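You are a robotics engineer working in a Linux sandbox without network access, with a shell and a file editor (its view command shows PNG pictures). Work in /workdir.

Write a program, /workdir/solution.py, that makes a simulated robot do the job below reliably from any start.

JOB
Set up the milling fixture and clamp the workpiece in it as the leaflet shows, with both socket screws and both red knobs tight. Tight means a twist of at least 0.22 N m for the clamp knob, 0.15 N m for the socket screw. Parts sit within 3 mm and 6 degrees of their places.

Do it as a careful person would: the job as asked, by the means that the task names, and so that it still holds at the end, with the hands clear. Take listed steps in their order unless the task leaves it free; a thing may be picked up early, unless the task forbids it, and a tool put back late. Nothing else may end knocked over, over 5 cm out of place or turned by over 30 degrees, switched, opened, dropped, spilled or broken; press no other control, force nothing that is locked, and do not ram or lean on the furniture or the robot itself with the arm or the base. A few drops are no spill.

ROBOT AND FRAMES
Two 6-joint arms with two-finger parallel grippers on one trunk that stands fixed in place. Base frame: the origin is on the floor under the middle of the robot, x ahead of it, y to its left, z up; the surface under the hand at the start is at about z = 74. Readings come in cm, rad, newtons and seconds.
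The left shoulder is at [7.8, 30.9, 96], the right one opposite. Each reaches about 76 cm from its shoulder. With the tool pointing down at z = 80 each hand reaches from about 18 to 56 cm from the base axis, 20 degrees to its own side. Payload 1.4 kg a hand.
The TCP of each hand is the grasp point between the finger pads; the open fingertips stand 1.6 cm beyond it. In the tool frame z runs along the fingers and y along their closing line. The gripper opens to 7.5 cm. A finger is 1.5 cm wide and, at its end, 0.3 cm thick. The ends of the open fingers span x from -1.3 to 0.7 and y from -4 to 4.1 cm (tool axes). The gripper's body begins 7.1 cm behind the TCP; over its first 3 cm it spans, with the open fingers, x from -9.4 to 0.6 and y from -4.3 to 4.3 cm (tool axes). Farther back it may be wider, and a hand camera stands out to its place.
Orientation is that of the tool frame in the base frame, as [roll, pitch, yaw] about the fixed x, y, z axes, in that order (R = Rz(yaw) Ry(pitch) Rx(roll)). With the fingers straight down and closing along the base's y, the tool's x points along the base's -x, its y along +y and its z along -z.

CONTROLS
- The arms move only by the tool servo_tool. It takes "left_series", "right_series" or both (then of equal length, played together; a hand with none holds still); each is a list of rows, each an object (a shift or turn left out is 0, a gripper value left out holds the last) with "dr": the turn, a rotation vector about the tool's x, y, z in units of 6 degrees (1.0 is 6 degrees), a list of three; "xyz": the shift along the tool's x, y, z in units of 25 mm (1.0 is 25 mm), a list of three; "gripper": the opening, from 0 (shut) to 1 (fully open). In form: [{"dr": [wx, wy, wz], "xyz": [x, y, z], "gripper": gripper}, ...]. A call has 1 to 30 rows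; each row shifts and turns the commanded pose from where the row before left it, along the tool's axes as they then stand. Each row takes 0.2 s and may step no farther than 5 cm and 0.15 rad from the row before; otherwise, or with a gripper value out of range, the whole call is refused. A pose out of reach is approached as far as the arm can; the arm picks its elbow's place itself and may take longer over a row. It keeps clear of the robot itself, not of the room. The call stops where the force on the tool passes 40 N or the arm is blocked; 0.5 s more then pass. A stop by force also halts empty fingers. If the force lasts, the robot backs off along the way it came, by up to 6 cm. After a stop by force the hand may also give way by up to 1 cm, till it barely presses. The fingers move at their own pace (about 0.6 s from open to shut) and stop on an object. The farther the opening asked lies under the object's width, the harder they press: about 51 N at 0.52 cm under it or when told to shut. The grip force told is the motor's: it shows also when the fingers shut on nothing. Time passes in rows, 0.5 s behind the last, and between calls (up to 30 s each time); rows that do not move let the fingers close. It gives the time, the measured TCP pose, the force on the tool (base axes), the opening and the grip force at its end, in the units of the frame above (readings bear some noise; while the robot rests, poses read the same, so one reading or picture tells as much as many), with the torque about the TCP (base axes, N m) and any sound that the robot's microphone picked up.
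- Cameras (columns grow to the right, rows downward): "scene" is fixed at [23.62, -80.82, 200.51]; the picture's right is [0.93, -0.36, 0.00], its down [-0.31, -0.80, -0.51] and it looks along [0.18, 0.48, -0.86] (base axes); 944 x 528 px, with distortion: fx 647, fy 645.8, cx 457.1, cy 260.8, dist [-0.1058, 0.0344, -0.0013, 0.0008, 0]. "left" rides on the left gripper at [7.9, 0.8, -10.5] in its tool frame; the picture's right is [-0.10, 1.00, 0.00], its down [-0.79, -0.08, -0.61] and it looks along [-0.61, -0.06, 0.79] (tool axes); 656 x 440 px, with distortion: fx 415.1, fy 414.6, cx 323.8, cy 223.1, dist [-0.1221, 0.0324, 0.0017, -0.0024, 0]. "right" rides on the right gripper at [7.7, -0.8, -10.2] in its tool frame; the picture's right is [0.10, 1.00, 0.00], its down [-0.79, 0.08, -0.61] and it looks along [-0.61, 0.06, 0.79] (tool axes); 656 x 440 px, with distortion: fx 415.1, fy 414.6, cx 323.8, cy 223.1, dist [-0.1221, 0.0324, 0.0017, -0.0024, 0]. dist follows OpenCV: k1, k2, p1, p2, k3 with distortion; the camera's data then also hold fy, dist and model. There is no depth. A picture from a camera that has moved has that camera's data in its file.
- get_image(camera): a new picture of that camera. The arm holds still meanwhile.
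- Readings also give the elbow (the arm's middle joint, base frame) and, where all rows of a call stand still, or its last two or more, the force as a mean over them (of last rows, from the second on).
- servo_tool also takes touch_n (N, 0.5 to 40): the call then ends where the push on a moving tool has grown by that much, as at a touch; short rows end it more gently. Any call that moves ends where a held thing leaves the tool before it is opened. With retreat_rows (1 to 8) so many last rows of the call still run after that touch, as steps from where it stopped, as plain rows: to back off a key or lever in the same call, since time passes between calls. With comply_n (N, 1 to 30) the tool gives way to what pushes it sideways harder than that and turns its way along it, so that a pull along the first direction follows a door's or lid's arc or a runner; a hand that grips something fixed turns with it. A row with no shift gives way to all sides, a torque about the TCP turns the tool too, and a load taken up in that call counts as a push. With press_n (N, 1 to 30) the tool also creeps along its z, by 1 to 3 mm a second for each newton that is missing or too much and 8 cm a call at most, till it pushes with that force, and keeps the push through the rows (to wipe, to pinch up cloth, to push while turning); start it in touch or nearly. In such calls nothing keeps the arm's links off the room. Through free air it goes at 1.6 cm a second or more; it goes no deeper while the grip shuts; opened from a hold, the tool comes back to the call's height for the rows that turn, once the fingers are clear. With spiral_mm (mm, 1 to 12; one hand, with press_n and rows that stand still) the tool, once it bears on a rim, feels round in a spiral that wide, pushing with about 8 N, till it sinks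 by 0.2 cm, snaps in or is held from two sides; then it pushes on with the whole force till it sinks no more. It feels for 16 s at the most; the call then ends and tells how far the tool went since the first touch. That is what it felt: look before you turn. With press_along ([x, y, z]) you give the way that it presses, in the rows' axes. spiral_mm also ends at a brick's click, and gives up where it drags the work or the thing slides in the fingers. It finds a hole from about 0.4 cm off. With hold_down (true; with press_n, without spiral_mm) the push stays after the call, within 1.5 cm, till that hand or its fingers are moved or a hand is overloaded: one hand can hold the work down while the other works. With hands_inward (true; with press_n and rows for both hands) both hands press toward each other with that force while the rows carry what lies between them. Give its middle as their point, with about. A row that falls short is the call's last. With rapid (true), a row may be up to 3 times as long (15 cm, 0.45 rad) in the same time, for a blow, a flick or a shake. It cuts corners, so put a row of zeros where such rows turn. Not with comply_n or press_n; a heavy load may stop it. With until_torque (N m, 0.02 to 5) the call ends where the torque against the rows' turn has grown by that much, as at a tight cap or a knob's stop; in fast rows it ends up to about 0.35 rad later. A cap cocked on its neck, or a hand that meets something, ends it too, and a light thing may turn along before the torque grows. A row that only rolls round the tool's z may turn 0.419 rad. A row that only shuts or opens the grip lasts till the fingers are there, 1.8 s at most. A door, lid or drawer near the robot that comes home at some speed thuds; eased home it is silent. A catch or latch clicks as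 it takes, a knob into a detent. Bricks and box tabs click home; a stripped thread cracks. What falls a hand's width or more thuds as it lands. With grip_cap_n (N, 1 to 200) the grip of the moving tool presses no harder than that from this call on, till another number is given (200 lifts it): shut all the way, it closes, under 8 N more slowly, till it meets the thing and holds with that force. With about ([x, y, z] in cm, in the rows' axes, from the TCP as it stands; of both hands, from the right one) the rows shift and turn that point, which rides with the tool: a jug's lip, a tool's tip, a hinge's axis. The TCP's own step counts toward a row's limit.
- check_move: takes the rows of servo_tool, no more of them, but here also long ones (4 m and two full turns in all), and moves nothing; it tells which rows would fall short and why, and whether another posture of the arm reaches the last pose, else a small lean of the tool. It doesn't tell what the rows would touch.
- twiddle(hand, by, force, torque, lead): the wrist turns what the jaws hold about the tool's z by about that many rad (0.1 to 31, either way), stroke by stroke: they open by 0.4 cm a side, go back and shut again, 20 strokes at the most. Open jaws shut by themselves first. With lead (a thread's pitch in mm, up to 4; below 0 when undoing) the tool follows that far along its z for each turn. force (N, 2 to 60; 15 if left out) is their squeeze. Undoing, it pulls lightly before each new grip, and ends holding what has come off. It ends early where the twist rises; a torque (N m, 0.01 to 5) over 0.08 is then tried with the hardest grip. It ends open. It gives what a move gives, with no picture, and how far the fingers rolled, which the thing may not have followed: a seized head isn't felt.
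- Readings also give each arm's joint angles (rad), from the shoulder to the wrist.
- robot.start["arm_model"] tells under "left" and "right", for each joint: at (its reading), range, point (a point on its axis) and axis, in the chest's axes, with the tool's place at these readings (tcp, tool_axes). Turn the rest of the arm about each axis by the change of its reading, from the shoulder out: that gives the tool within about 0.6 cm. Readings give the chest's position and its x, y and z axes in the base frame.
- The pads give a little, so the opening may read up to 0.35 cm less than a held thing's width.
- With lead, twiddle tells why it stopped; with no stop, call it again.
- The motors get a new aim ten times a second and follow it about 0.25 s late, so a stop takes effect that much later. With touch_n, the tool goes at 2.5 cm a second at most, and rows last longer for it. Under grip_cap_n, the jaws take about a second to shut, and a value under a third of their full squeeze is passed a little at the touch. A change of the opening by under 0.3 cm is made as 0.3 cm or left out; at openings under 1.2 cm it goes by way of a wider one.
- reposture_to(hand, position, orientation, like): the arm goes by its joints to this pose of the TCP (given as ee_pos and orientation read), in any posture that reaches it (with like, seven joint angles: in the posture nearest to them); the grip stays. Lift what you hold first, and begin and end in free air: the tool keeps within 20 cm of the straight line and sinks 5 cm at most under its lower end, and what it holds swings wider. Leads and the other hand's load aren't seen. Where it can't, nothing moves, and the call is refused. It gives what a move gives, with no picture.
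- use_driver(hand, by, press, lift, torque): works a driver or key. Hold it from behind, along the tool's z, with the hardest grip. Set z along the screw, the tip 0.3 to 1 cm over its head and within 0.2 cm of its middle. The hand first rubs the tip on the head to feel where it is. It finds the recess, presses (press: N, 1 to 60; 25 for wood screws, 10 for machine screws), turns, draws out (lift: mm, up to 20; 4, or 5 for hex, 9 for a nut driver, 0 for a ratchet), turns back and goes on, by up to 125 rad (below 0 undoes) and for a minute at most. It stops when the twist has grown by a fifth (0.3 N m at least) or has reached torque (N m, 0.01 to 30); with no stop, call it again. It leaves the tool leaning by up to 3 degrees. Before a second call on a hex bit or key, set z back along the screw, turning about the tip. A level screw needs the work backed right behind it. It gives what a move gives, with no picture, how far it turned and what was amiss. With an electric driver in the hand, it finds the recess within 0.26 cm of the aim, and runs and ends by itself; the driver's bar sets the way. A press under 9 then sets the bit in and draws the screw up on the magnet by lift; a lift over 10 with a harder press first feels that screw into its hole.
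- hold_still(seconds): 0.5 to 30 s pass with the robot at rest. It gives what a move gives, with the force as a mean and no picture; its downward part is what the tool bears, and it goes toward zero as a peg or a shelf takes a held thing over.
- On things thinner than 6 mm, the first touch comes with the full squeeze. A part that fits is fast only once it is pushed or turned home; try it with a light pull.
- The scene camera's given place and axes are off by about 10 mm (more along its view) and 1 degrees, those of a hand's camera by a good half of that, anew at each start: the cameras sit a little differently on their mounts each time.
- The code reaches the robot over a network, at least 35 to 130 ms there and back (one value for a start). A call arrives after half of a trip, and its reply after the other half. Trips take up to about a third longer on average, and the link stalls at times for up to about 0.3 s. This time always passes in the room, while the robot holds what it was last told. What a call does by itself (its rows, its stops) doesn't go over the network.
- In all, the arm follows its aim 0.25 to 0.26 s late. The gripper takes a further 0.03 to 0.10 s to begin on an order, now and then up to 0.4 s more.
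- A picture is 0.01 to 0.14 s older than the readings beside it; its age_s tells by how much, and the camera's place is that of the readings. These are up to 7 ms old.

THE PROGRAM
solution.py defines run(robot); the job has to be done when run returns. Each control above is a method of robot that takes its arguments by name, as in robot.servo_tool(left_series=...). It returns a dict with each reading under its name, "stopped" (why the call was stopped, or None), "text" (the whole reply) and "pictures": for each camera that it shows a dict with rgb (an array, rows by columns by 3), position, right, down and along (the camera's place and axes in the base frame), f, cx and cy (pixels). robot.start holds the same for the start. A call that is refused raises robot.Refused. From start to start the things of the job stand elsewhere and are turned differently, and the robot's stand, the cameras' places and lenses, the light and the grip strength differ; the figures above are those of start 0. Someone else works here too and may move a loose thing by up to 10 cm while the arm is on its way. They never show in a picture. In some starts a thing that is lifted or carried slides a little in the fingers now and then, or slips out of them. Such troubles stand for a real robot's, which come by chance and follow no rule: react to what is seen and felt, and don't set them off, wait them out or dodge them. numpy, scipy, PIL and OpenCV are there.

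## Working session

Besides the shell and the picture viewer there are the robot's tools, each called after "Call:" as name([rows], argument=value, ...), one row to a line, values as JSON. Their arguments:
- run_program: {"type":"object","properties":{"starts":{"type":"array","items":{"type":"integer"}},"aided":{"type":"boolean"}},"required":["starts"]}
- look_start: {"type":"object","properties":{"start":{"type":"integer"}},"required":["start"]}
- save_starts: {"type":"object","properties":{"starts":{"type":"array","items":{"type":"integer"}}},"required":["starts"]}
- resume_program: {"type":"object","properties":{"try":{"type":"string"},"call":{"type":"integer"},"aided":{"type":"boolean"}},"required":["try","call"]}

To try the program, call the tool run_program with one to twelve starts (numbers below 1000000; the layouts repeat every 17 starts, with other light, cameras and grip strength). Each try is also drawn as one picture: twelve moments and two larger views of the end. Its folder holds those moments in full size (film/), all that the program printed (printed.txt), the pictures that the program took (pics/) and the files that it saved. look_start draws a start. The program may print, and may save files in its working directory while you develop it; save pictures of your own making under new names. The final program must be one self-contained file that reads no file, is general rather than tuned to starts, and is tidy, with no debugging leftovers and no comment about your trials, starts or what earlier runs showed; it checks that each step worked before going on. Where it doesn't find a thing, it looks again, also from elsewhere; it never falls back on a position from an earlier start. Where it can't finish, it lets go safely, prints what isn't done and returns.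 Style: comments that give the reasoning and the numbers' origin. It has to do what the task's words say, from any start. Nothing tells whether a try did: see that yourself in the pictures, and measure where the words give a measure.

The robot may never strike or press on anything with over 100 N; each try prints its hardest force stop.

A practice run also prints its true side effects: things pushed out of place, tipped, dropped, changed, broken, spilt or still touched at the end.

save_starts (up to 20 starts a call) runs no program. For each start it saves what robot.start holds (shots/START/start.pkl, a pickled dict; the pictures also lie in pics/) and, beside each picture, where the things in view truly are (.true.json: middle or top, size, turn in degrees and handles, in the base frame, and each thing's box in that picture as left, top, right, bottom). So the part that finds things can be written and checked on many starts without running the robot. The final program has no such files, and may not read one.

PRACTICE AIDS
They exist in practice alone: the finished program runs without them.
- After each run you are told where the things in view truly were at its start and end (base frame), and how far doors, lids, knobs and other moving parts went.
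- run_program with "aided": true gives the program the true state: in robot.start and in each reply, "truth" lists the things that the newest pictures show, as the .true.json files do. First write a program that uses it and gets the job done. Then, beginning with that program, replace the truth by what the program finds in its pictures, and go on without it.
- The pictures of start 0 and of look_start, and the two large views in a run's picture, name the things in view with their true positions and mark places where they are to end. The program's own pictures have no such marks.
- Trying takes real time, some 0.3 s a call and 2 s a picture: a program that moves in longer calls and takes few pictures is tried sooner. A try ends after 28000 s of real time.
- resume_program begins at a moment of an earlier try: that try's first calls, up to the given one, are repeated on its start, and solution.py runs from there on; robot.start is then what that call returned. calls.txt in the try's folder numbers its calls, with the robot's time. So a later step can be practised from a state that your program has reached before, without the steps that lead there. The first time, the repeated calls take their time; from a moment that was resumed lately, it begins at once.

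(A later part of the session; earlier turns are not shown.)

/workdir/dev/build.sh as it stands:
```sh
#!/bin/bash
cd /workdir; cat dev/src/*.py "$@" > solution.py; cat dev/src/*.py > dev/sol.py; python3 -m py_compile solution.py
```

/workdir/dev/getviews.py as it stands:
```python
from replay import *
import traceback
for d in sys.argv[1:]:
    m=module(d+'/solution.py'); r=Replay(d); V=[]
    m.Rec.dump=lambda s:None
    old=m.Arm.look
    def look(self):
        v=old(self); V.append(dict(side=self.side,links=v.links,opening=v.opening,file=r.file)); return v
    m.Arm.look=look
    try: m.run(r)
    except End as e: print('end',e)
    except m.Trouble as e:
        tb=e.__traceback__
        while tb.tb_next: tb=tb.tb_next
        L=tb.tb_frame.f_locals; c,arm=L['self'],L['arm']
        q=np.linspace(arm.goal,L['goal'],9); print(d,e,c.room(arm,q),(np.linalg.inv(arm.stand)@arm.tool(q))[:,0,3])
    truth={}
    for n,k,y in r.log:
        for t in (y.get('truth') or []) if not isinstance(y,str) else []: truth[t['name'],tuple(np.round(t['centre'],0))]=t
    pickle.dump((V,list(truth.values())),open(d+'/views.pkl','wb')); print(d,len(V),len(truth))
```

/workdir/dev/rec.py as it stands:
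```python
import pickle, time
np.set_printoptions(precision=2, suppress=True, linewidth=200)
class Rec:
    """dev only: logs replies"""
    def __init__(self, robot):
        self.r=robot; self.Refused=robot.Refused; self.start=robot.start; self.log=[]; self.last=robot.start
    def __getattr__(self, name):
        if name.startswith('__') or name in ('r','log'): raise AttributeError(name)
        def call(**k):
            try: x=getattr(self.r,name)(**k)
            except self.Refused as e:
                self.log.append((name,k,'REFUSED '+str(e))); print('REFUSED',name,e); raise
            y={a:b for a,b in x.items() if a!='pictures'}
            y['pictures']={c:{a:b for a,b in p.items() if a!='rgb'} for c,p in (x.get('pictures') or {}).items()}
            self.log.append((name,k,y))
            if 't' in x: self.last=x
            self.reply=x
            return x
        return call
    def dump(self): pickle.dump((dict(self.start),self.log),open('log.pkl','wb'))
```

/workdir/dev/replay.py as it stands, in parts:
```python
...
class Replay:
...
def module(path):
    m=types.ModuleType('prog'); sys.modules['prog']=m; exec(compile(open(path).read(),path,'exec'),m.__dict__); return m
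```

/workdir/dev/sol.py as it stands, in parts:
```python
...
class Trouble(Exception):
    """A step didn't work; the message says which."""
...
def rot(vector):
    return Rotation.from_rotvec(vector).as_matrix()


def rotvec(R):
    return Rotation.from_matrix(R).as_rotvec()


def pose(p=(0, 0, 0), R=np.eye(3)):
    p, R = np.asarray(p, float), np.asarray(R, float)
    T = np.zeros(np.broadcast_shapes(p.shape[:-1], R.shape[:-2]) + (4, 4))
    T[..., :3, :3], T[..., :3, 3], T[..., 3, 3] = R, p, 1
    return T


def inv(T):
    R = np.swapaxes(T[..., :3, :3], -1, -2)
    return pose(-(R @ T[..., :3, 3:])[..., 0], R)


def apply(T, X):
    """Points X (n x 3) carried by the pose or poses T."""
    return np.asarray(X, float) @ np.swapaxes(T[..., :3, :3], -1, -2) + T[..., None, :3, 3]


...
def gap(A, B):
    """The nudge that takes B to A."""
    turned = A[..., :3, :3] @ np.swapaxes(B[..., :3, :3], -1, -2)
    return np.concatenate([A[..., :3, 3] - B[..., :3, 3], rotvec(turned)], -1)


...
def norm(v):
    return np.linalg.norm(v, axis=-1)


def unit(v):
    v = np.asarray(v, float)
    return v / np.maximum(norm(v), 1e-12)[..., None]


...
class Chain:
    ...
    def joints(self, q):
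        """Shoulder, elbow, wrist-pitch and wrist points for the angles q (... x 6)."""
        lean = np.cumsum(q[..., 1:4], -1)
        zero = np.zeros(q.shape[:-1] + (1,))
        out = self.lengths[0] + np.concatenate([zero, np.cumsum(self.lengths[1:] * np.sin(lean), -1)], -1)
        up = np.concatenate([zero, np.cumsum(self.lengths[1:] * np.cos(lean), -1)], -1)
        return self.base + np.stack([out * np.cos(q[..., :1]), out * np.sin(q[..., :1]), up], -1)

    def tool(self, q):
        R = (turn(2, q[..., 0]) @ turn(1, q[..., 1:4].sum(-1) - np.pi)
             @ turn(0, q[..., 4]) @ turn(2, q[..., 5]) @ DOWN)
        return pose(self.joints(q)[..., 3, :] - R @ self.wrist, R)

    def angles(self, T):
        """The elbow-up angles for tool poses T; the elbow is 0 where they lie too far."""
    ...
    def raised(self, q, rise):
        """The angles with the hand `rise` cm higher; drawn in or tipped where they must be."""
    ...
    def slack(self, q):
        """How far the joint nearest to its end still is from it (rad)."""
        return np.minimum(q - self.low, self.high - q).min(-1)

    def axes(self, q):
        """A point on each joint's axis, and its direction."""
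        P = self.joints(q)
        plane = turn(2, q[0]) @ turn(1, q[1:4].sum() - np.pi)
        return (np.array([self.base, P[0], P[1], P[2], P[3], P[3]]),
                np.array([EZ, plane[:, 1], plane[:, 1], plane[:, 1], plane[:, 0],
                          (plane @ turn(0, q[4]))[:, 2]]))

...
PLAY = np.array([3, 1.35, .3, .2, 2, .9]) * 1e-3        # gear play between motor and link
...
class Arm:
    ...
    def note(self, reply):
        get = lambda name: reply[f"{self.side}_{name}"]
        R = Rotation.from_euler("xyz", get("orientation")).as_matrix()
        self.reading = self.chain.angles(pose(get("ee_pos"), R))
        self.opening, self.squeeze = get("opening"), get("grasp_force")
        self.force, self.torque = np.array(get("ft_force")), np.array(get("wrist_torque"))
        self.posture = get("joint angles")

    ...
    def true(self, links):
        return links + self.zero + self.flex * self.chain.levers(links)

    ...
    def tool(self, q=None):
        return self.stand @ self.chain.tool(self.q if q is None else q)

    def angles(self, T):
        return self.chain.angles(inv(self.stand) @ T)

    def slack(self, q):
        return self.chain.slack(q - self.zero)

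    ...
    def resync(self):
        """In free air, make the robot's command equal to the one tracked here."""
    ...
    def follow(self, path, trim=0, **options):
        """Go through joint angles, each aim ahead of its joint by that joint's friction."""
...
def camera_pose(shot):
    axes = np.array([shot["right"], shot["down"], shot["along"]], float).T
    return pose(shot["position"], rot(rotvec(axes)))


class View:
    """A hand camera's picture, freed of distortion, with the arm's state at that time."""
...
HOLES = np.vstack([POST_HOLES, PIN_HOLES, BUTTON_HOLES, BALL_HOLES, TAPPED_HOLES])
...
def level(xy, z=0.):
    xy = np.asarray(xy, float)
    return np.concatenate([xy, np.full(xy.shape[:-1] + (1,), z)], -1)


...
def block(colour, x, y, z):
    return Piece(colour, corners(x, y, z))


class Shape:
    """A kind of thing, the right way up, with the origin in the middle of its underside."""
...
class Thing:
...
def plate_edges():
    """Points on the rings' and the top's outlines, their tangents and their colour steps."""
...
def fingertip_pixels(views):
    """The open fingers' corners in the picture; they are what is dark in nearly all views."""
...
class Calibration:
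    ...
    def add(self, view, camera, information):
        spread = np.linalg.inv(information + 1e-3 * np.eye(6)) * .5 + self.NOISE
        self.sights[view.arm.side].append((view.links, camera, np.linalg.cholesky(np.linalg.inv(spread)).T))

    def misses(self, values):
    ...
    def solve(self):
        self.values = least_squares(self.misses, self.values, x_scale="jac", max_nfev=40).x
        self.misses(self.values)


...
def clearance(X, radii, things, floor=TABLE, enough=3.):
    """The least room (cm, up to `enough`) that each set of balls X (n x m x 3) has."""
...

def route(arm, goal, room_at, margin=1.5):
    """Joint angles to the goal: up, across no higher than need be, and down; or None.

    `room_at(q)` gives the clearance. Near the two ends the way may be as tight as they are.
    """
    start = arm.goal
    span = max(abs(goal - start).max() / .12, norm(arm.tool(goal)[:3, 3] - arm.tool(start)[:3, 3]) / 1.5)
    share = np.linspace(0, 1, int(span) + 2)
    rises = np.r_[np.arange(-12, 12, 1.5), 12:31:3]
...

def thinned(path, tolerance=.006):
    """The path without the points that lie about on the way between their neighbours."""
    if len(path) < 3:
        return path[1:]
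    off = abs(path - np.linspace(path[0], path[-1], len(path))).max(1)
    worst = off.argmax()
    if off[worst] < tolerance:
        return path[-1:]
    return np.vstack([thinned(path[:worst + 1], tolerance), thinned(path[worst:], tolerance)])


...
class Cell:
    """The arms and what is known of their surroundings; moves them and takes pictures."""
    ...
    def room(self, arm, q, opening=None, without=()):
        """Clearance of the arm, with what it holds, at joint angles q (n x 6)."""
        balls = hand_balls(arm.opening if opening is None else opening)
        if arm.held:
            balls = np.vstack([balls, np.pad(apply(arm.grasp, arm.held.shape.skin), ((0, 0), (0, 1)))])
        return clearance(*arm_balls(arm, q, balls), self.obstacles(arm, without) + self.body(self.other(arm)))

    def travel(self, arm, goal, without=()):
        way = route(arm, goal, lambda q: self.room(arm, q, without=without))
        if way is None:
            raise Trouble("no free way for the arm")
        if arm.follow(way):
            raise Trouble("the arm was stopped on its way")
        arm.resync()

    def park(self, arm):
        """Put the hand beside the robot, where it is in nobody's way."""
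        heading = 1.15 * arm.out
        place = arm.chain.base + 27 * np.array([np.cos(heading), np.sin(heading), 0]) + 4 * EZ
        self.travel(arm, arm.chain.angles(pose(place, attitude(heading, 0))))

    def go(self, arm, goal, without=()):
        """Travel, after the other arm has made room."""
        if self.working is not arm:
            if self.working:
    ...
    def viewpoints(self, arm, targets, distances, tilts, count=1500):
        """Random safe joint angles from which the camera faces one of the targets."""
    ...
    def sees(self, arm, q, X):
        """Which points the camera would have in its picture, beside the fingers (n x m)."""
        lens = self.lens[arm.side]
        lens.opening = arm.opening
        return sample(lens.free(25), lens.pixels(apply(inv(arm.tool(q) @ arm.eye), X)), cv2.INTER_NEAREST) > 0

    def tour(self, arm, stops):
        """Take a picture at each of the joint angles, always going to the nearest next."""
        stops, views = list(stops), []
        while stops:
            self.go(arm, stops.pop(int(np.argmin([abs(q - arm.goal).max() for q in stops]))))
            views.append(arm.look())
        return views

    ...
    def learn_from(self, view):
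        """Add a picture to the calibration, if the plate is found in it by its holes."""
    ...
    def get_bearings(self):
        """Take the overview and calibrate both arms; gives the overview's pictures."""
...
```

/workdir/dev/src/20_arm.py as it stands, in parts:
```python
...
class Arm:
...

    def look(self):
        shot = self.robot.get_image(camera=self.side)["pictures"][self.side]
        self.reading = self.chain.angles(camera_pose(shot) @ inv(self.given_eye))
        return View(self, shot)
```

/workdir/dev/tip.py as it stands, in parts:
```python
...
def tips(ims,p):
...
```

```bash
cd /workdir && python3 - <<'E'
p='dev/src/70_plan.py'; s=open(p).read()
a=s.index('def route('); b=s.index('def thinned')
s=s[:a]+'''def route(arm, start, goal, room_at, margin=1.5):
    """Joint angles from start to goal: up, across no higher than need be, and down; or None.

    `room_at(q)` gives the clearance. Near the two ends the way may be as tight as they are.
    """
    span = max(abs(goal - start).max() / .1, norm(arm.tool(goal)[:3, 3] - arm.tool(start)[:3, 3]) / 1.5)
    share = np.linspace(0, 1, int(span) + 2)
    level_way = start + share[:, None] * (goal - start)
    ends = room_at(level_way[[0, -1]]) - .1
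    needed = np.minimum(margin, np.minimum(ends[0] + .4 * share * span, ends[1] + .4 * (1 - share) * span))
    rises = np.r_[np.arange(-9, 12, 1.5), 12:31:3]
    grid = arm.chain.raised(level_way[:, None], rises)
    free = room_at(grid.reshape(-1, 6)).reshape(grid.shape[:2]) >= needed[:, None]
    free &= (arm.slack(grid) > .03) | (rises >= 0)
    if not free.any(1).all():
        return None
    # The foot of each column's topmost free stretch is the least height there.
    foot = free & ~np.c_[np.zeros(len(free), bool), free[:, :-1]]
    height = arm.tool(level_way)[:, 2, 3]
    z = height + rises[len(rises) - 1 - foot[:, ::-1].argmax(1)]
    z[[0, -1]] = np.maximum(z, height)[[0, -1]]
    z = np.max([z, np.r_[z[1:], z[-1]], np.r_[z[0], z[:-1]]], axis=0)
    z = np.minimum(np.maximum.accumulate(z), np.maximum.accumulate(z[::-1])[::-1])
    way = arm.chain.raised(level_way, z - height)
    up, down = (arm.chain.raised(level_way[k], np.linspace(0, z[k] - height[k], int((z[k] - height[k]) / 1.5) + 2))
                for k in (0, -1))
    if ((room_at(way) < needed - .3).any() or arm.slack(way).min() < min(arm.slack(level_way).min(), .02) - .005
            or any(room_at(leg).min() < min(end, margin) - .15 for leg, end in zip((up, down), ends))):
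        return None
    return np.vstack([up[1:], thinned(way), down[::-1][1:]])


'''+s[b:]
open(p,'w').write(s)
p='dev/src/75_cell.py'; s=open(p).read()
a=s.index('    def travel('); b=s.index('    def park')
s=s[:a]+'''    def travel(self, arm, goal, without=()):
        room_at = lambda q: self.room(arm, q, without=without)
        way = route(arm, arm.goal, goal, room_at)
        for _ in range(40 if way is None else 0):
            via = arm.chain.raised((arm.goal + goal) / 2 + self.random.normal(0, .35, 6), 8.)
            if arm.slack(via) > .1 and room_at(via[None])[0] > 2:
                legs = [route(arm, *ends, room_at) for ends in ((arm.goal, via), (via, goal))]
                if all(leg is not None for leg in legs):
                    way = np.vstack(legs)
                    break
        if way is None:
            raise Trouble("no free way for the arm")
        if arm.follow(way):
            raise Trouble("the arm was stopped on its way")
        arm.resync()

'''+s[b:]
open(p,'w').write(s)
E
dev/build.sh
cat > dev/data.py <<'E'
from replay import *
import json
from sol import *
import sol
np.set_printoptions(precision=2, suppress=True, linewidth=200)
def shot(f):
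    j=json.load(open(f[:-4]+'.json')); j['rgb']=cv2.imread(f)[:,:,::-1].copy(); return j
def load(d):
    r=Replay(d); c=Cell(r); V,truth=pickle.load(open(d+'/views.pkl','rb')); views=[]
    for v in V:
        arm=c.arms[v['side']=='left']; w=View(arm,shot(v['file'])); w.links,w.opening=v['links'],v['opening']; w.file=v['file']; views.append(w)
    return c,views,truth
def grid(ims,n):
    ims=list(ims)
    while len(ims)%n: ims.append(ims[0]*0)
    return np.vstack([np.hstack(ims[i:i+n]) for i in range(0,len(ims),n)])
def save(f,im): cv2.imwrite(f,np.clip(im,0,255).astype(np.uint8)[:,:,::-1])
E
cat > dev/c1.py <<'E'
from data import *
out={}
for d in ['runs/011_start0']+[f'runs/012_start{s}' for s in (3,6,7,9,10,12)]:
    c,views,truth=load(d)
    for arm in c.arms:
        own=[v for v in views if v.arm is arm]
        c.calibration.tips[arm.side]=fingertip_pixels(own[:13])
        ok=[c.learn_from(v) for v in own]; c.calibration.solve()
        ok=[o or c.learn_from(v) for v,o in zip(own,ok)]; c.calibration.solve()
        print(d,''.join('x' if o else '.' for o in ok))
    out[d]=(c.calibration.sights,c.calibration.tips)
pickle.dump(out,open('dev/sights.pkl','wb'))
E
python3 dev/c1.py
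```

```text
runs/011_start0 ..x..x.xxxx.x..xxxxx
runs/011_start0 ....x..xx..xxxxxxxxx
runs/012_start3 ..x.....xxxxx.xxxxxx
runs/012_start3 ......x.x....xxxxxxxxxx
runs/012_start6 ..x.....xxxx.xxxxxxx
runs/012_start6 ......x.x.x.xxxxxxxxx
runs/012_start7 ..x.....xxxx.xxxxxxx
runs/012_start7 ....xxx......x
runs/012_start9 ...x.....xxx..xxxxxxxx
runs/012_start9 .xxx.x.......xxxxxxxx
runs/012_start10 x...x.....xxxxxxxxxx
runs/012_start10 ...x........x
runs/012_start12 ..x.....xxxx.xxxxxxx
runs/012_start12 ......xx..x..xxxxxxxxxx
```

```bash
cd /workdir && cat > dev/c2.py <<'E'
from data import *
S=pickle.load(open('dev/sights.pkl','rb'))
cells={}
for d,(sights,tips) in S.items():
    if min(len(s) for s in sights.values())<10: continue
    c=Cell(Replay(d)); c.calibration.sights,c.calibration.tips=sights,tips; cells[d]=c
# old, larger data
D=pickle.load(open('dev/D3.pkl','rb'));TP=pickle.load(open('dev/tips.pkl','rb'))
from scipy.spatial.transform import Rotation as Rot
for s in (0,1,6):
    st=pickle.load(open(f'shots/{s}/start.pkl','rb'))
    class R: start=st
    c=Cell(R)
    for arm in c.arms:
        h=arm.side; m=st['arm_model'][h]; real=[0,1,3,4,5,6]
        q0=arm.reading; at=np.array(m['at'])[real]; ax=unit(np.array(m['axis'])[real]); sign=np.sign((arm.chain.axes(arm.chain.angles(pose(m['tcp']+np.array(st['chest position']),rot(rotvec(np.array(m['tool_axes']).T)))))[1]*ax).sum(1))
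        for d in D[s,h]:
            p=d['l']['pic']; q=arm.chain.angles(camera_pose(p)@inv(arm.given_eye)); way=np.sign(np.array(d['qc'])-d['q'])*sign
            class V: pass
            v=V(); v.arm=arm; v.links=q-PLAY*way
            c.calibration.add(v,pose(d['c']-d['C'],d['R']),d['A'])
        K=np.array([[p['f'],0,p['cx']],[0,p['fy'],p['cy']],[0,0,1]])
        c.calibration.tips[h]=cv2.undistortPoints(TP[s,h].reshape(-1,1,2),K,np.array(p['dist'],float)).reshape(2,2)
    cells[f'old{s}']=c
pickle.dump({k:(c.calibration.sights,c.calibration.tips,dict(c.robot.start)) for k,c in cells.items()},open('dev/sights2.pkl','wb'))
for name,stand,flex in (('base',[100,100,1,.002,.002,.3],[1e-5,.006,.006,.015,.015,1e-5]),('tilt',[100,100,1,.02,.02,.3],[1e-5,.006,.006,.015,.015,1e-5]),('tilt+flex',[100,100,1,.02,.02,.3],[1e-5,.03,.03,.1,.1,1e-5]),('flex',[100,100,1,.0002,.0002,.3],[1e-5,.03,.03,.1,.1,1e-5])):
    print(name)
    for k,c in cells.items():
        cal=c.calibration; cal.STAND_PRIOR=np.array(stand); cal.ARM_PRIOR=np.r_[[.035]*6,flex,[.6]*3,[.012]*3]; cal.values=cal.values*0; cal.solve(); cal.solve()
        m=cal.misses(cal.values)
        print(' ',k[-7:],'rms %.2f'%m[42:].std(),inv(c.arms[0].stand)[:3,3],(1000*cal.values[3:6]*stand[3:]).round(),[(1000*a.flex[1:5]).round() for a in c.arms])
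E
python3 dev/c2.py
```

```text
base
  _start0 rms 1.80 [46.58 -4.24 75.51] [  1. -11. -20.] [array([17., 10., 55., 26.]), array([16.,  5., 32.,  8.])]
  _start3 rms 2.28 [52.38 -7.92 75.37] [ -1.  -9. -50.] [array([ 9.,  4., 27., 41.]), array([-1., 13., 52., 14.])]
  _start6 rms 1.79 [51.82 -6.38 75.69] [-4. -9. 36.] [array([12.,  5., 33., -8.]), array([22.,  5., 43., 18.])]
  _start9 rms 2.16 [50.53  1.94 75.  ] [ -3. -14. -37.] [array([ 5.,  3., 14., 36.]), array([-2.,  6., 26., 21.])]
  start12 rms 1.81 [52.48 -7.91 75.53] [  1.  -9. -43.] [array([11.,  0., 15., 43.]), array([14., 16., 66., 14.])]
  old0 rms 1.05 [46.96 -4.62 75.52] [  1.  -7. -13.] [array([11.,  0.,  9., 28.]), array([ 0.,  0.,  0., 17.])]
  old1 rms 0.93 [46.81  4.66 75.83] [-1. -3.  4.] [array([ 4.,  1.,  9., 34.]), array([ 4., -1., 13., 58.])]
  old6 rms 1.19 [52.06 -6.59 75.93] [-3. -5. 37.] [array([  9.,  -0., -10.,   2.]), array([18., -3., 15., 19.])]
tilt
  _start0 rms 1.78 [46.51 -4.23 75.43] [  1. -14. -21.] [array([16., 10., 54., 27.]), array([16.,  4., 29., 12.])]
  _start3 rms 2.27 [52.3  -7.9  75.22] [ -1. -13. -50.] [array([ 8.,  4., 27., 44.]), array([-1., 13., 51., 19.])]
  _start6 rms 1.78 [51.75 -6.32 75.56] [ -5. -13.  35.] [array([10.,  5., 34., -0.]), array([22.,  4., 40., 21.])]
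  _start9 rms 2.11 [50.42  1.92 74.77] [ -4. -21. -36.] [array([ 6.,  3., 15., 45.]), array([-2.,  7., 28., 26.])]
  start12 rms 1.79 [52.4  -7.89 75.38] [  1. -14. -44.] [array([10.,  1., 16., 50.]), array([13., 15., 65., 19.])]
  old0 rms 1.05 [46.91 -4.63 75.46] [  1.  -9. -13.] [array([12.,  0.,  8., 33.]), array([-0.,  0., -2., 23.])]
  old1 rms 0.92 [46.79  4.66 75.81] [-1. -4.  4.] [array([ 4.,  1.,  8., 36.]), array([ 5., -1., 13., 61.])]
  old6 rms 1.19 [52.03 -6.57 75.89] [-3. -6. 37.] [array([ 9., -0., -9.,  5.]), array([19., -3., 15., 23.])]
tilt+flex
  _start0 rms 1.55 [46.44 -4.25 75.7 ] [  3. -14. -21.] [array([ 36.,  29., 188., 207.]), array([ 40.,  16., 141.,  80.])]
  _start3 rms 2.10 [52.15 -8.12 75.29] [ -1. -14. -47.] [array([ 32., -10., 158., 261.]), array([ -3.,  50., 109., 106.])]
  _start6 rms 1.57 [51.69 -6.2  75.98] [ -6. -12.  34.] [array([ 28.,  14., 185., -14.]), array([ 46., -43., 226., 136.])]
  _start9 rms 1.96 [50.28  1.78 74.84] [ -4. -23. -34.] [array([ 20.,   2., 103., 270.]), array([ 10.,  23.,  93., 204.])]
  start12 rms 1.53 [52.12 -8.08 75.37] [ -1. -17. -40.] [array([ 36., -40., 141., 280.]), array([ 22.,  54., 117., 119.])]
  old0 rms 1.00 [46.68 -4.7  75.35] [  1. -14. -13.] [array([ 28.,  -1.,  68., 208.]), array([  4.,  -0.,  -8., 113.])]
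  old1 rms 0.84 [46.54  4.7  75.7 ] [-1. -9.  4.] [array([ 14.,  -0.,  42., 156.]), array([ 21.,  -5.,  69., 226.])]
  old6 rms 1.16 [51.9  -6.52 75.92] [-4. -8. 37.] [array([15., -3.,  7., 37.]), array([ 34., -41., 136., 101.])]
flex
  _start0 rms 1.83 [46.7  -4.28 76.09] [  0.  -0. -19.] [array([ 36.,  30., 180., 131.]), array([ 45.,  41., 199.,  40.])]
  _start3 rms 2.25 [52.47 -8.24 75.86] [ -0.  -0. -45.] [array([ 35., -12., 172., 178.]), array([-11.,  57., 136.,  18.])]
  _start6 rms 1.74 [51.97 -6.42 76.41] [-0. -0. 34.] [array([  38.,   45.,  213., -121.]), array([ 42., -22., 209.,  56.])]
  _start9 rms 2.38 [50.71  1.79 75.64] [ -0.  -0. -37.] [array([ 16.,  22.,  78., 140.]), array([  4.,  19.,  64., 122.])]
  start12 rms 1.77 [52.53 -8.19 76.01] [ -0.  -0. -38.] [array([ 34., -47., 145., 125.]), array([ 24.,  76., 142.,  21.])]
  old0 rms 1.12 [47.12 -4.64 75.81] [  0.  -0. -13.] [array([17.,  2., 52., 54.]), array([  4.,   1.,  44., -18.])]
  old1 rms 0.93 [46.83  4.69 75.98] [-0. -0.  3.] [array([10.,  2., 68., 83.]), array([ 12., -10.,  58., 117.])]
  old6 rms 1.22 [52.15 -6.73 76.15] [-0. -0. 37.] [array([ 10.,  -7., -19., -26.]), array([ 23., -34., 113.,  15.])]
```

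```bash
cd /workdir && cat > dev/c3.py <<'E'
from data import *
S=pickle.load(open('dev/sights2.pkl','rb'))
def torques(ch,q):
    out=[]
    for x in q:
        at,al=ch.axes(x); P=ch.joints(x); T=ch.tool(x)
        pts=[(P[0]+P[1])/2,(P[1]+P[2])/2,(P[2]+P[3])/2,P[3],apply(T,[[-4.2,0,-10.5]])[0],apply(T,[[7,0,-11.5]])[0]]; ms=[1.47,.98,.46,.35,.65,.12]; first=[1,2,3,4,5,5]
        out.append([sum(m*np.cross(p-at[j],[0,0,-.0981])@al[j] for p,m,f in zip(pts,ms,first) if f>=j) for j in range(6)])
    return np.array(out)
cells={}
for k,(sights,tips,st) in S.items():
    class R: start=st
    c=Cell(R); c.calibration.sights,c.calibration.tips=sights,tips; c.calibration.solve(); cells[k]=c
    for a in c.arms:
        a.L,a.C,a.W=map(np.array,zip(*sights[a.side])); a.tq=torques(a.chain,a.L)
if __name__=='__main__':
  for k in ('runs/011_start0','runs/012_start9'):
    c=cells[k]; r=Replay(k)
    for a in c.arms:
        g=gap(a.tool(a.true(a.L))@a.eye,a.C); w=(a.W@g[...,None])[...,0]
        for i in range(len(g)):
            C=a.C[i]; d=g[i,:3]+np.cross(g[i,3:],-C[:3,3])
            print(a.L[i],'|',a.tq[i,1:],'| %.1f'%norm(w[i]),10*d,(1000*g[i,3:]).round())
E
python3 dev/c3.py
python3 - <<'E'
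import sys; sys.path.insert(0,'/workdir/dev')
from data import *
r=Replay('/workdir/runs/011_start0'); c=Cell(r); out=[]
for (n,k,y),(n2,k2,y2) in zip(r.log,r.log[1:]):
    if n2=='get_image':
        a=c.arms[k2['camera']=='left']; a.note(y); p=y2['pictures'][a.side]
        out.append(np.abs(1000*(a.chain.angles(camera_pose(p)@inv(a.given_eye))-a.reading)).max())
print(np.array(out).round(1))
E
```

```text
[ 0.04  0.3   1.24  1.6  -0.01 -0.23] | [ 7.49  4.99 -0.13 -0.03 -0.  ] | 6.8 [-2.51  1.56 -0.08] [-0.  4.  4.]
[-0.55 -0.06  1.65  1.49 -0.03  0.64] | [ 4.57  5.1  -0.02  0.1  -0.01] | 3.0 [ 0.02  0.6  -0.13] [ 7.  3. -0.]
[-0.26  0.42  1.06  1.45 -0.01  0.77] | [ 8.75  5.31  0.21  0.1  -0.02] | 3.1 [ 0.67 -0.97  1.2 ] [-0.  4. -3.]
[ 0.28  0.66  0.68  1.53 -0.02  1.15] | [10.56  5.31  0.32  0.14 -0.04] | 9.6 [ 0.77  0.41 -0.5 ] [24. -2. -3.]
[ 0.39  0.63  0.98  1.54 -0.01  0.9 ] | [10.05  5.01 -0.11  0.12  0.  ] | 6.4 [-0.38 -0.84 -1.3 ] [ 5. -5. -4.]
[0.31 0.62 0.82 1.57 0.09 1.59] | [10.26  5.27  0.19  0.11 -0.02] | 3.5 [ 0.62  0.43 -1.18] [ 4. -5. -3.]
[ 0.39  0.03  1.61  1.63  0.07 -0.77] | [ 5.08  4.82 -0.29 -0.13 -0.01] | 9.3 [-3.53  1.01 -1.58] [-3.  2.  4.]
[ 1.03  0.39  1.38  1.04 -0.49 -1.65] | [8.75 5.51 0.48 0.08 0.05] | 6.0 [-1.08  1.07  2.19] [-1.  0. -4.]
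[ 0.67  0.95  0.4   1.66 -0.09 -0.26] | [11.97  5.04  0.04  0.   -0.01] | 2.9 [ 0.82  0.33 -0.1 ] [ 1. -2.  2.]
[ 0.91  0.39  1.34  1.17 -0.44  0.06] | [ 8.51  5.26  0.2   0.19 -0.06] | 4.7 [ 1.56 -0.67  0.5 ] [-1. -3. -1.]
[ 0.56 -0.07  2.02  0.54 -0.1   0.18] | [ 4.9   5.5   0.75  0.06 -0.03] | 2.6 [-0.29  0.74  0.5 ] [0. 1. 1.]
[-0.02  0.09  1.79  0.83  0.62  1.54] | [ 6.23  5.46  0.59 -0.13 -0.06] | 2.5 [ 0.08  1.23 -0.58] [ 2. -0.  0.]
[-0.74  0.5   0.92  1.63  0.08  1.84] | [ 9.34  5.24  0.18  0.11 -0.02] | 5.3 [-0.39 -0.99 -1.19] [ 2.  4. -2.]
[-0.22  0.33  1.09  1.61  0.04 -0.77] | [ 7.88  5.13  0.06 -0.12  0.02] | 8.0 [-3.75  2.24 -0.1 ] [ 2. 11. -5.]
[-0.55  0.7   0.58  1.68 -0.03 -0.43] | [10.53  5.03  0.12 -0.05  0.01] | 3.9 [0.62 0.64 1.04] [0. 9. 0.]
[-0.25  0.35  1.16  1.5  -0.03 -1.33] | [ 8.18  5.27  0.16 -0.13  0.02] | 4.6 [-1.35  2.18 -0.04] [ 4.  5. -1.]
[-0.32  0.62  0.77  1.53 -0.16 -1.8 ] | [10.33  5.39  0.35 -0.07  0.04] | 5.0 [ 0.05 -1.19  0.2 ] [-9. -2.  1.]
[-0.38  0.04  1.84  0.58 -0.34 -1.72] | [6.13 5.81 0.93 0.01 0.1 ] | 1.8 [ 0.18 -0.57 -0.4 ] [-0. -1.  1.]
[-0.99 -0.02  1.86  0.72  0.5  -0.58] | [ 5.4   5.58  0.64 -0.24  0.09] | 3.5 [-0.76 -0.27  0.41] [-4.  3. -1.]
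[-0.95  0.49  1.18  1.1   0.45  0.44] | [ 9.51  5.49  0.4  -0.13  0.03] | 6.1 [1.58 0.79 0.69] [ 5. -1.  4.]
[-0.78  0.88  0.54  1.61 -0.01  0.67] | [11.69  5.12  0.05  0.1  -0.01] | 6.6 [-0.47 -1.91  0.72] [ 3.  3. -2.]
[-0.34  0.31  1.49  0.9  -0.54  0.04] | [ 8.02  5.45  0.45  0.21 -0.07] | 5.8 [1.28 0.51 0.02] [1. 2. 6.]
[-0.62 -0.17  2.08  0.6  -0.14  0.8 ] | [ 4.12  5.61  0.76  0.13 -0.07] | 4.3 [-1.23 -0.55 -0.39] [-2.  2.  3.]
[-1.16  0.1   1.83  0.56  0.42  1.68] | [ 6.52  5.7   0.89 -0.04 -0.09] | 2.9 [ 0.2  -0.34  1.01] [-0. -2.  2.]
[ 0.02  0.31  1.24  1.59 -0.   -0.23] | [ 7.63  4.99 -0.14 -0.03 -0.  ] | 12.7 [-4.94 -2.61 -1.97] [-4. 14.  1.]
[0.32 0.63 0.83 1.58 0.09 1.58] | [10.26  5.24  0.15  0.1  -0.02] | 6.5 [ 1.69  0.82 -0.91] [11. -7. -3.]
[ 0.29  0.66  0.72  1.52 -0.02  1.14] | [10.57  5.32  0.29  0.14 -0.03] | 6.5 [ 0.77 -0.   -1.78] [10. -4. -2.]
[ 0.56  0.11  1.51  1.28 -0.05  0.7 ] | [ 6.28  5.35  0.23  0.12 -0.03] | 4.4 [-0.05 -0.8   0.54] [ 4.  2. -1.]
[ 0.71  0.95  0.37  1.67 -0.13 -1.72] | [12.14  5.2   0.24 -0.08  0.02] | 2.8 [0.11 0.58 0.09] [-2.  2.  2.]
[ 0.97  0.46  1.3   1.08 -0.43 -1.45] | [9.22 5.46 0.42 0.05 0.04] | 3.6 [0.03 0.19 1.13] [-0.  1. -3.]
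[ 0.71  0.61  0.95  1.22  0.04 -0.74] | [10.4   5.54  0.41 -0.11  0.04] | 5.0 [-0.36  1.57 -0.72] [1. 0. 3.]
[ 0.87  0.28  1.56  0.8  -0.39 -0.2 ] | [ 7.86  5.49  0.56  0.13 -0.03] | 3.5 [0.48 0.05 0.97] [-3. -1. -2.]
[0.6  0.63 0.93 1.47 0.15 0.31] | [10.15  5.13  0.01 -0.02  0.02] | 5.9 [-1.89  0.99 -0.48] [-2.  4.  2.]
[ 0.89  0.94  0.42  1.6  -0.35 -0.11] | [12.02  5.12  0.11  0.14 -0.05] | 8.1 [ 2.06 -1.52  0.64] [-1.  0. -5.]
[ 0.47 -0.03  1.85  0.81  0.05  1.23] | [ 5.38  5.61  0.66  0.1  -0.07] | 2.3 [-0.36  0.51 -0.05] [-0.  3.  0.]
[0.05 0.33 1.51 0.83 0.6  1.58] | [ 8.38  5.59  0.65 -0.12 -0.07] | 2.6 [-0.73  0.78 -0.51] [ 2. -3.  1.]
[-0.22  0.34  1.08  1.59  0.04 -0.78] | [ 7.96  5.15  0.09 -0.12  0.02] | 3.2 [-0.46  0.96  0.68] [-2.  7. -3.]
[-0.23  0.78  0.55  1.68 -0.11 -1.28] | [11.15  5.13  0.15 -0.09  0.01] | 12.1 [-4.12  1.54 -0.39] [ 2. 22. -3.]
[-0.33  0.63  0.76  1.55 -0.15 -1.81] | [10.38  5.37  0.33 -0.07  0.03] | 45.1 [-13.26   3.31 -13.21] [ 4. 60. -1.]
[-0.78  0.3   1.2   1.54 -0.15 -0.29] | [ 7.63  5.12  0.01  0.03 -0.02] | 3.9 [-0.23  0.56  1.43] [-1.  4.  5.]
[-0.75  0.52  0.9   1.63  0.09  1.84] | [ 9.45  5.23  0.18  0.1  -0.02] | 6.1 [-0.02 -1.83 -0.76] [-3.  8.  0.]
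[-0.67  0.14  1.63  0.83  0.16  1.59] | [ 6.98  5.75  0.74  0.06 -0.08] | 2.1 [ 0.5   0.29 -0.37] [2. 0. 3.]
[-1.09  0.29  1.52  0.78  0.46  0.81] | [ 8.09  5.63  0.66 -0.09 -0.02] | 6.3 [0.63 0.7  1.44] [-4. -1.  4.]
[-0.47  0.09  1.68  0.85 -0.23  0.3 ] | [ 6.36  5.62  0.59  0.13 -0.05] | 4.0 [-1.21 -0.74  0.22] [ 1. -2.  2.]
[-0.46  0.7   0.73  1.62 -0.03  0.64] | [10.59  5.08  0.01  0.1  -0.01] | 4.5 [-0.73 -0.7  -0.28] [ 5.  2. -0.]
[-0.44  0.38  1.37  0.79 -0.23 -0.84] | [ 8.97  5.78  0.74 -0.    0.04] | 9.3 [ 2.77 -1.84  0.41] [ -7. -11.  -1.]
[-0.46 -0.18  1.98  0.56 -0.06 -1.03] | [ 4.42  5.93  0.95 -0.07  0.08] | 4.9 [ 0.68  1.06 -1.63] [ 3. -2.  2.]
[-0.18  0.28  1.52  0.77 -0.4  -1.92] | [8.19 5.82 0.83 0.04 0.09] | 3.6 [-0.34 -0.11  1.13] [ 1. -1. -3.]
[1.  2.8 1.2 0.9 3.9 1.6 2.4 2.6 5.6 3.  2.4 5.  2.3 1.7 9.  3.5 1.9 1.6 0.9 2.6 5.5 9.3 3.3 3.3 3.  3.5 1.3 5.1 7.5 2.2 1.5 6.4 8.2 8.2 4.3 3.3 3.5 2.6 2.3 3.3]
```

```bash
cd /workdir && python3 - <<'E'
p='dev/src/20_arm.py'; s=open(p).read()
s=s.replace('''    def look(self):
''','''    def look(self):
        """A picture, once the soft joints have come to rest: it is older than its readings."""
        self.note(self.robot.hold_still(seconds=.9))
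''')
open(p,'w').write(s)
E
cat > dev/e3.py <<'E'
def run(robot):
    robot=Rec(robot)
    try:
        c=Cell(robot)
        views=c.get_bearings()
        c.surveyed=True; c.things=[Thing(Shape('x',[block('black',(-30,60),(-80,-16),(-2,11)),block('black',(-30,60),(-80,80),(-2,5)),block('black',(22,60),(-80,80),(-2,60))]),pose())]
        edges = plate_edges()[0][::4]
        for arm in c.arms[::-1]:
            q=c.viewpoints(arm, level(HOLES[2:6]), (17, 30), (-.5, 1.), 12000)
            q=q[c.sees(arm,q,edges).mean(1)>.55]; stops=[q[0]]
            for _ in range(34): stops.append(q[norm(q[:, None] - np.array(stops)).min(1).argmax()])
            for v in c.tour(arm,stops): c.learn_from(v)
        cal=c.calibration; cal.solve()
        m=cal.misses(cal.values)
        print(len(views),[len(s) for s in cal.sights.values()],'rms',m[42:].std(),'t',robot.last['t'],time.process_time())
    except Trouble as e: print(e)
    finally: robot.dump()
E
dev/build.sh dev/rec.py dev/e3.py
```

```text
(no output)
```

Call:
run_program(starts=[1,10,14], aided=true)

```text
start 1: the program ran to its end; ended at 163 s after 86 calls; force stops 0; side effects: none; picture: runs/013_start1/film.png
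truly, at the start (base frame, cm): rest button middle [48.1, 43.6, 75.2], turned 163.0 degrees; rest button middle [50.8, 52.1, 75.2], turned -52.0 degrees; shoulder pin middle [59.6, 23.9, 75.9], turned -45.0 degrees; shoulder pin middle [36.4, 21.4, 75.9], turned -6.0 degrees; heel post middle [53.1, 33.4, 76.1], turned -62.0 degrees; heel post middle [32.5, 18.8, 76.1], turned 40.0 degrees; tooling ball middle [59.8, 10.3, 76.1], turned -5.0 degrees; aluminum workpiece middle [68.4, 36.7, 74.9], turned -128.0 degrees; strap clamp middle [35.1, 0.0, 74.6], turned -11.0 degrees; thick washer middle [47.4, -29.9, 74.4], turned -118.0 degrees; strap clamp middle [41.4, -13.0, 74.6], turned 136.0 degrees; thick washer middle [47.0, -36.1, 74.4], turned -166.0 degrees; setting block middle [39.5, 9.6, 74.8], turned -101.0 degrees; clamp knob middle [31.3, -29.1, 75.2], turned -1.0 degrees; clamp knob middle [36.8, -23.2, 75.2], turned 19.0 degrees; socket screw middle [68.0, -35.8, 74.5], turned -28.0 degrees
truly, at the end (base frame, cm): rest button middle [48.1, 43.6, 75.2], turned 163.0 degrees; rest button middle [50.8, 52.1, 75.2], turned -52.0 degrees; shoulder pin middle [59.6, 23.9, 75.9], turned -45.0 degrees; shoulder pin middle [36.4, 21.4, 75.9], turned -6.0 degrees; heel post middle [53.1, 33.4, 76.1], turned -62.0 degrees; heel post middle [32.5, 18.8, 76.1], turned 40.0 degrees; tooling ball middle [59.8, 10.3, 76.1], turned -5.0 degrees; aluminum workpiece middle [68.4, 36.7, 74.9], turned -128.0 degrees; strap clamp middle [35.1, 0.0, 74.6], turned -11.0 degrees; thick washer middle [47.4, -29.9, 74.4], turned -118.0 degrees; strap clamp middle [41.4, -13.0, 74.6], turned 136.0 degrees; thick washer middle [47.0, -36.1, 74.4], turned -166.0 degrees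; setting block middle [39.5, 9.6, 74.8], turned -101.0 degrees; clamp knob middle [31.3, -29.1, 75.2], turned -1.0 degrees; clamp knob middle [36.8, -23.2, 75.2], turned 19.0 degrees; socket screw middle [68.0, -35.8, 74.5], turned -28.0 degrees
no free way for the arm

start 10: the program ran to its end; ended at 139 s after 82 calls; force stops 0; side effects: none; picture: runs/013_start10/film.png
truly, at the start (base frame, cm): rest button middle [38.0, 21.3, 75.9], turned 88.0 degrees; rest button middle [59.8, -3.3, 75.2], turned 57.0 degrees; shoulder pin middle [29.5, 30.7, 75.9], turned -140.0 degrees; heel post middle [62.4, 13.1, 76.1], turned 163.0 degrees; tooling ball middle [32.6, -2.6, 76.1], turned 100.0 degrees; aluminum workpiece middle [63.7, 27.1, 74.9], turned 124.0 degrees; strap clamp middle [38.1, -33.1, 74.6], turned -174.0 degrees; thick washer middle [33.3, -24.2, 74.4], turned 122.0 degrees; strap clamp middle [31.1, -12.6, 74.6], turned -105.0 degrees; thick washer middle [42.2, -26.2, 74.4], turned -21.0 degrees; setting block middle [38.6, -47.3, 74.8], turned 154.0 degrees; clamp knob middle [44.6, -56.7, 75.2], turned -172.0 degrees; clamp knob middle [60.6, -20.5, 75.2], turned 158.0 degrees; socket screw middle [35.9, -12.0, 74.5], turned 165.0 degrees; socket screw middle [63.9, -10.8, 74.5], turned 47.0 degrees; plug block middle [42.8, 23.8, 75.0], turned -84.0 degrees
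truly, at the end (base frame, cm): rest button middle [38.0, 21.3, 75.9], turned 88.0 degrees; rest button middle [59.8, -3.3, 75.2], turned 57.0 degrees; shoulder pin middle [37.5, 38.8, 75.9], turned -43.0 degrees; shoulder pin middle [29.5, 30.7, 75.9], turned -140.0 degrees; heel post middle [40.1, 43.8, 76.1], turned -101.0 degrees; heel post middle [62.4, 13.1, 76.1], turned 163.0 degrees; tooling ball middle [32.6, -2.6, 76.1], turned 100.0 degrees; aluminum workpiece middle [63.7, 27.1, 74.9], turned 124.0 degrees; strap clamp middle [38.1, -33.1, 74.6], turned -174.0 degrees; thick washer middle [33.3, -24.2, 74.4], turned 122.0 degrees; strap clamp middle [31.1, -12.6, 74.6], turned -105.0 degrees; thick washer middle [42.2, -26.2, 74.4], turned -21.0 degrees; setting block middle [38.6, -47.3, 74.8], turned 154.0 degrees; clamp knob middle [44.6, -56.7, 75.2], turned -172.0 degrees; clamp knob middle [60.6, -20.5, 75.2], turned 158.0 degrees; socket screw middle [35.9, -12.0, 74.5], turned 165.0 degrees
no free way for the arm

start 14: the program ran to its end; ended at 527 s after 345 calls; force stops 0; side effects: none; picture: runs/013_start14/film.png
truly, at the start (base frame, cm): rest button middle [55.7, 19.4, 75.2], turned -25.0 degrees; rest button middle [40.8, 3.4, 75.2], turned 159.0 degrees; shoulder pin middle [36.8, 4.9, 75.9], turned 180.0 degrees; shoulder pin middle [72.2, -3.0, 75.9], turned -116.0 degrees; heel post middle [42.3, -11.5, 76.1], turned -60.0 degrees; heel post middle [66.9, 23.1, 76.1], turned 36.0 degrees; tooling ball middle [67.0, -8.9, 76.1], turned 107.0 degrees; aluminum workpiece middle [58.7, 13.2, 74.9], turned -172.0 degrees; strap clamp middle [42.7, -34.8, 74.6], turned -88.0 degrees; strap clamp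 middle [54.2, -58.8, 74.6], turned 29.0 degrees; thick washer middle [37.6, -15.8, 74.4], turned -159.0 degrees; setting block middle [42.5, -24.2, 74.8], turned -96.0 degrees; clamp knob middle [46.0, -49.9, 75.2], turned -90.0 degrees; clamp knob middle [54.7, -48.1, 75.2], turned -116.0 degrees; socket screw middle [50.7, -37.4, 74.5], turned -79.0 degrees; socket screw middle [42.5, -44.5, 74.5], turned -170.0 degrees
truly, at the end (base frame, cm): rest button middle [55.7, 19.4, 75.2], turned -25.0 degrees; rest button middle [40.8, 3.4, 75.2], turned 159.0 degrees; shoulder pin middle [36.8, 4.9, 75.9], turned 180.0 degrees; shoulder pin middle [72.2, -3.0, 75.9], turned -116.0 degrees; heel post middle [42.3, -11.5, 76.1], turned -60.0 degrees; heel post middle [66.9, 23.1, 76.1], turned 36.0 degrees; tooling ball middle [67.0, -8.9, 76.1], turned 107.0 degrees; aluminum workpiece middle [58.7, 13.2, 74.9], turned -172.0 degrees; strap clamp middle [42.7, -34.8, 74.6], turned -88.0 degrees; thick washer middle [36.5, -57.3, 74.4], turned -139.0 degrees; strap clamp middle [54.2, -58.8, 74.6], turned 29.0 degrees; thick washer middle [37.6, -15.8, 74.4], turned -159.0 degrees; setting block middle [42.5, -24.2, 74.8], turned -96.0 degrees; clamp knob middle [46.0, -49.9, 75.2], turned -90.0 degrees; clamp knob middle [54.7, -48.1, 75.2], turned -116.0 degrees; socket screw middle [50.7, -37.4, 74.5], turned -79.0 degrees
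27 [46, 41] rms 1.6315750970109688 t 527.2 11.01514129
```

```bash
cd /workdir && python3 dev/getviews.py runs/013_start* 2>&1 | grep runs/ ; cat > /tmp/x.py <<'E'
import sys; sys.path.insert(0,'/workdir/dev')
from replay import *
for d in ('runs/013_start1','runs/013_start10'):
    m=module(d+'/solution.py'); r=Replay(d); m.Rec.dump=lambda s:None
    old=m.Cell.travel
    def travel(c,arm,goal,without=()):
        try: old(c,arm,goal,without)
        except m.Trouble:
            q=np.linspace(arm.goal,goal,9); print(c.room(arm,q),arm.slack(q),arm.goal,goal,(np.linalg.inv(arm.stand)@arm.tool(q))[:,:3,3].T,sep='\n'); raise
    m.Cell.travel=travel
    m.run(r)
E
python3 /tmp/x.py
```

```text
runs/013_start1 26 16
runs/013_start10 25 19
runs/013_start14 112 17
[3. 3. 3. 3. 3. 3. 3. 3. 3.]
[0.11 0.13 0.15 0.16 0.18 0.2  0.22 0.23 0.25]
[-0.23  0.77  0.58  1.66 -0.11 -1.27]
[-0.33  0.61  0.78  1.53 -0.15 -1.8 ]
[[52.25 52.34 52.42 52.48 52.51 52.52 52.51 52.47 52.39]
 [21.72 21.07 20.41 19.73 19.02 18.3  17.56 16.8  16.03]
 [96.37 96.63 96.89 97.16 97.42 97.7  97.98 98.26 98.55]]
no free way for the arm
[3. 3. 3. 3. 3. 3. 3. 3. 3.]
[0.26 0.25 0.24 0.23 0.22 0.21 0.2  0.19 0.18]
[-0.25  0.36  1.14  1.52 -0.03 -1.33]
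[-0.3   0.57  0.94  1.59 -0.05 -1.87]
[[44.19 44.82 45.43 46.03 46.61 47.17 47.71 48.23 48.73]
 [24.29 23.89 23.47 23.03 22.56 22.06 21.55 21.   20.44]
 [98.51 98.22 97.91 97.58 97.23 96.86 96.48 96.07 95.65]]
no free way for the arm
```

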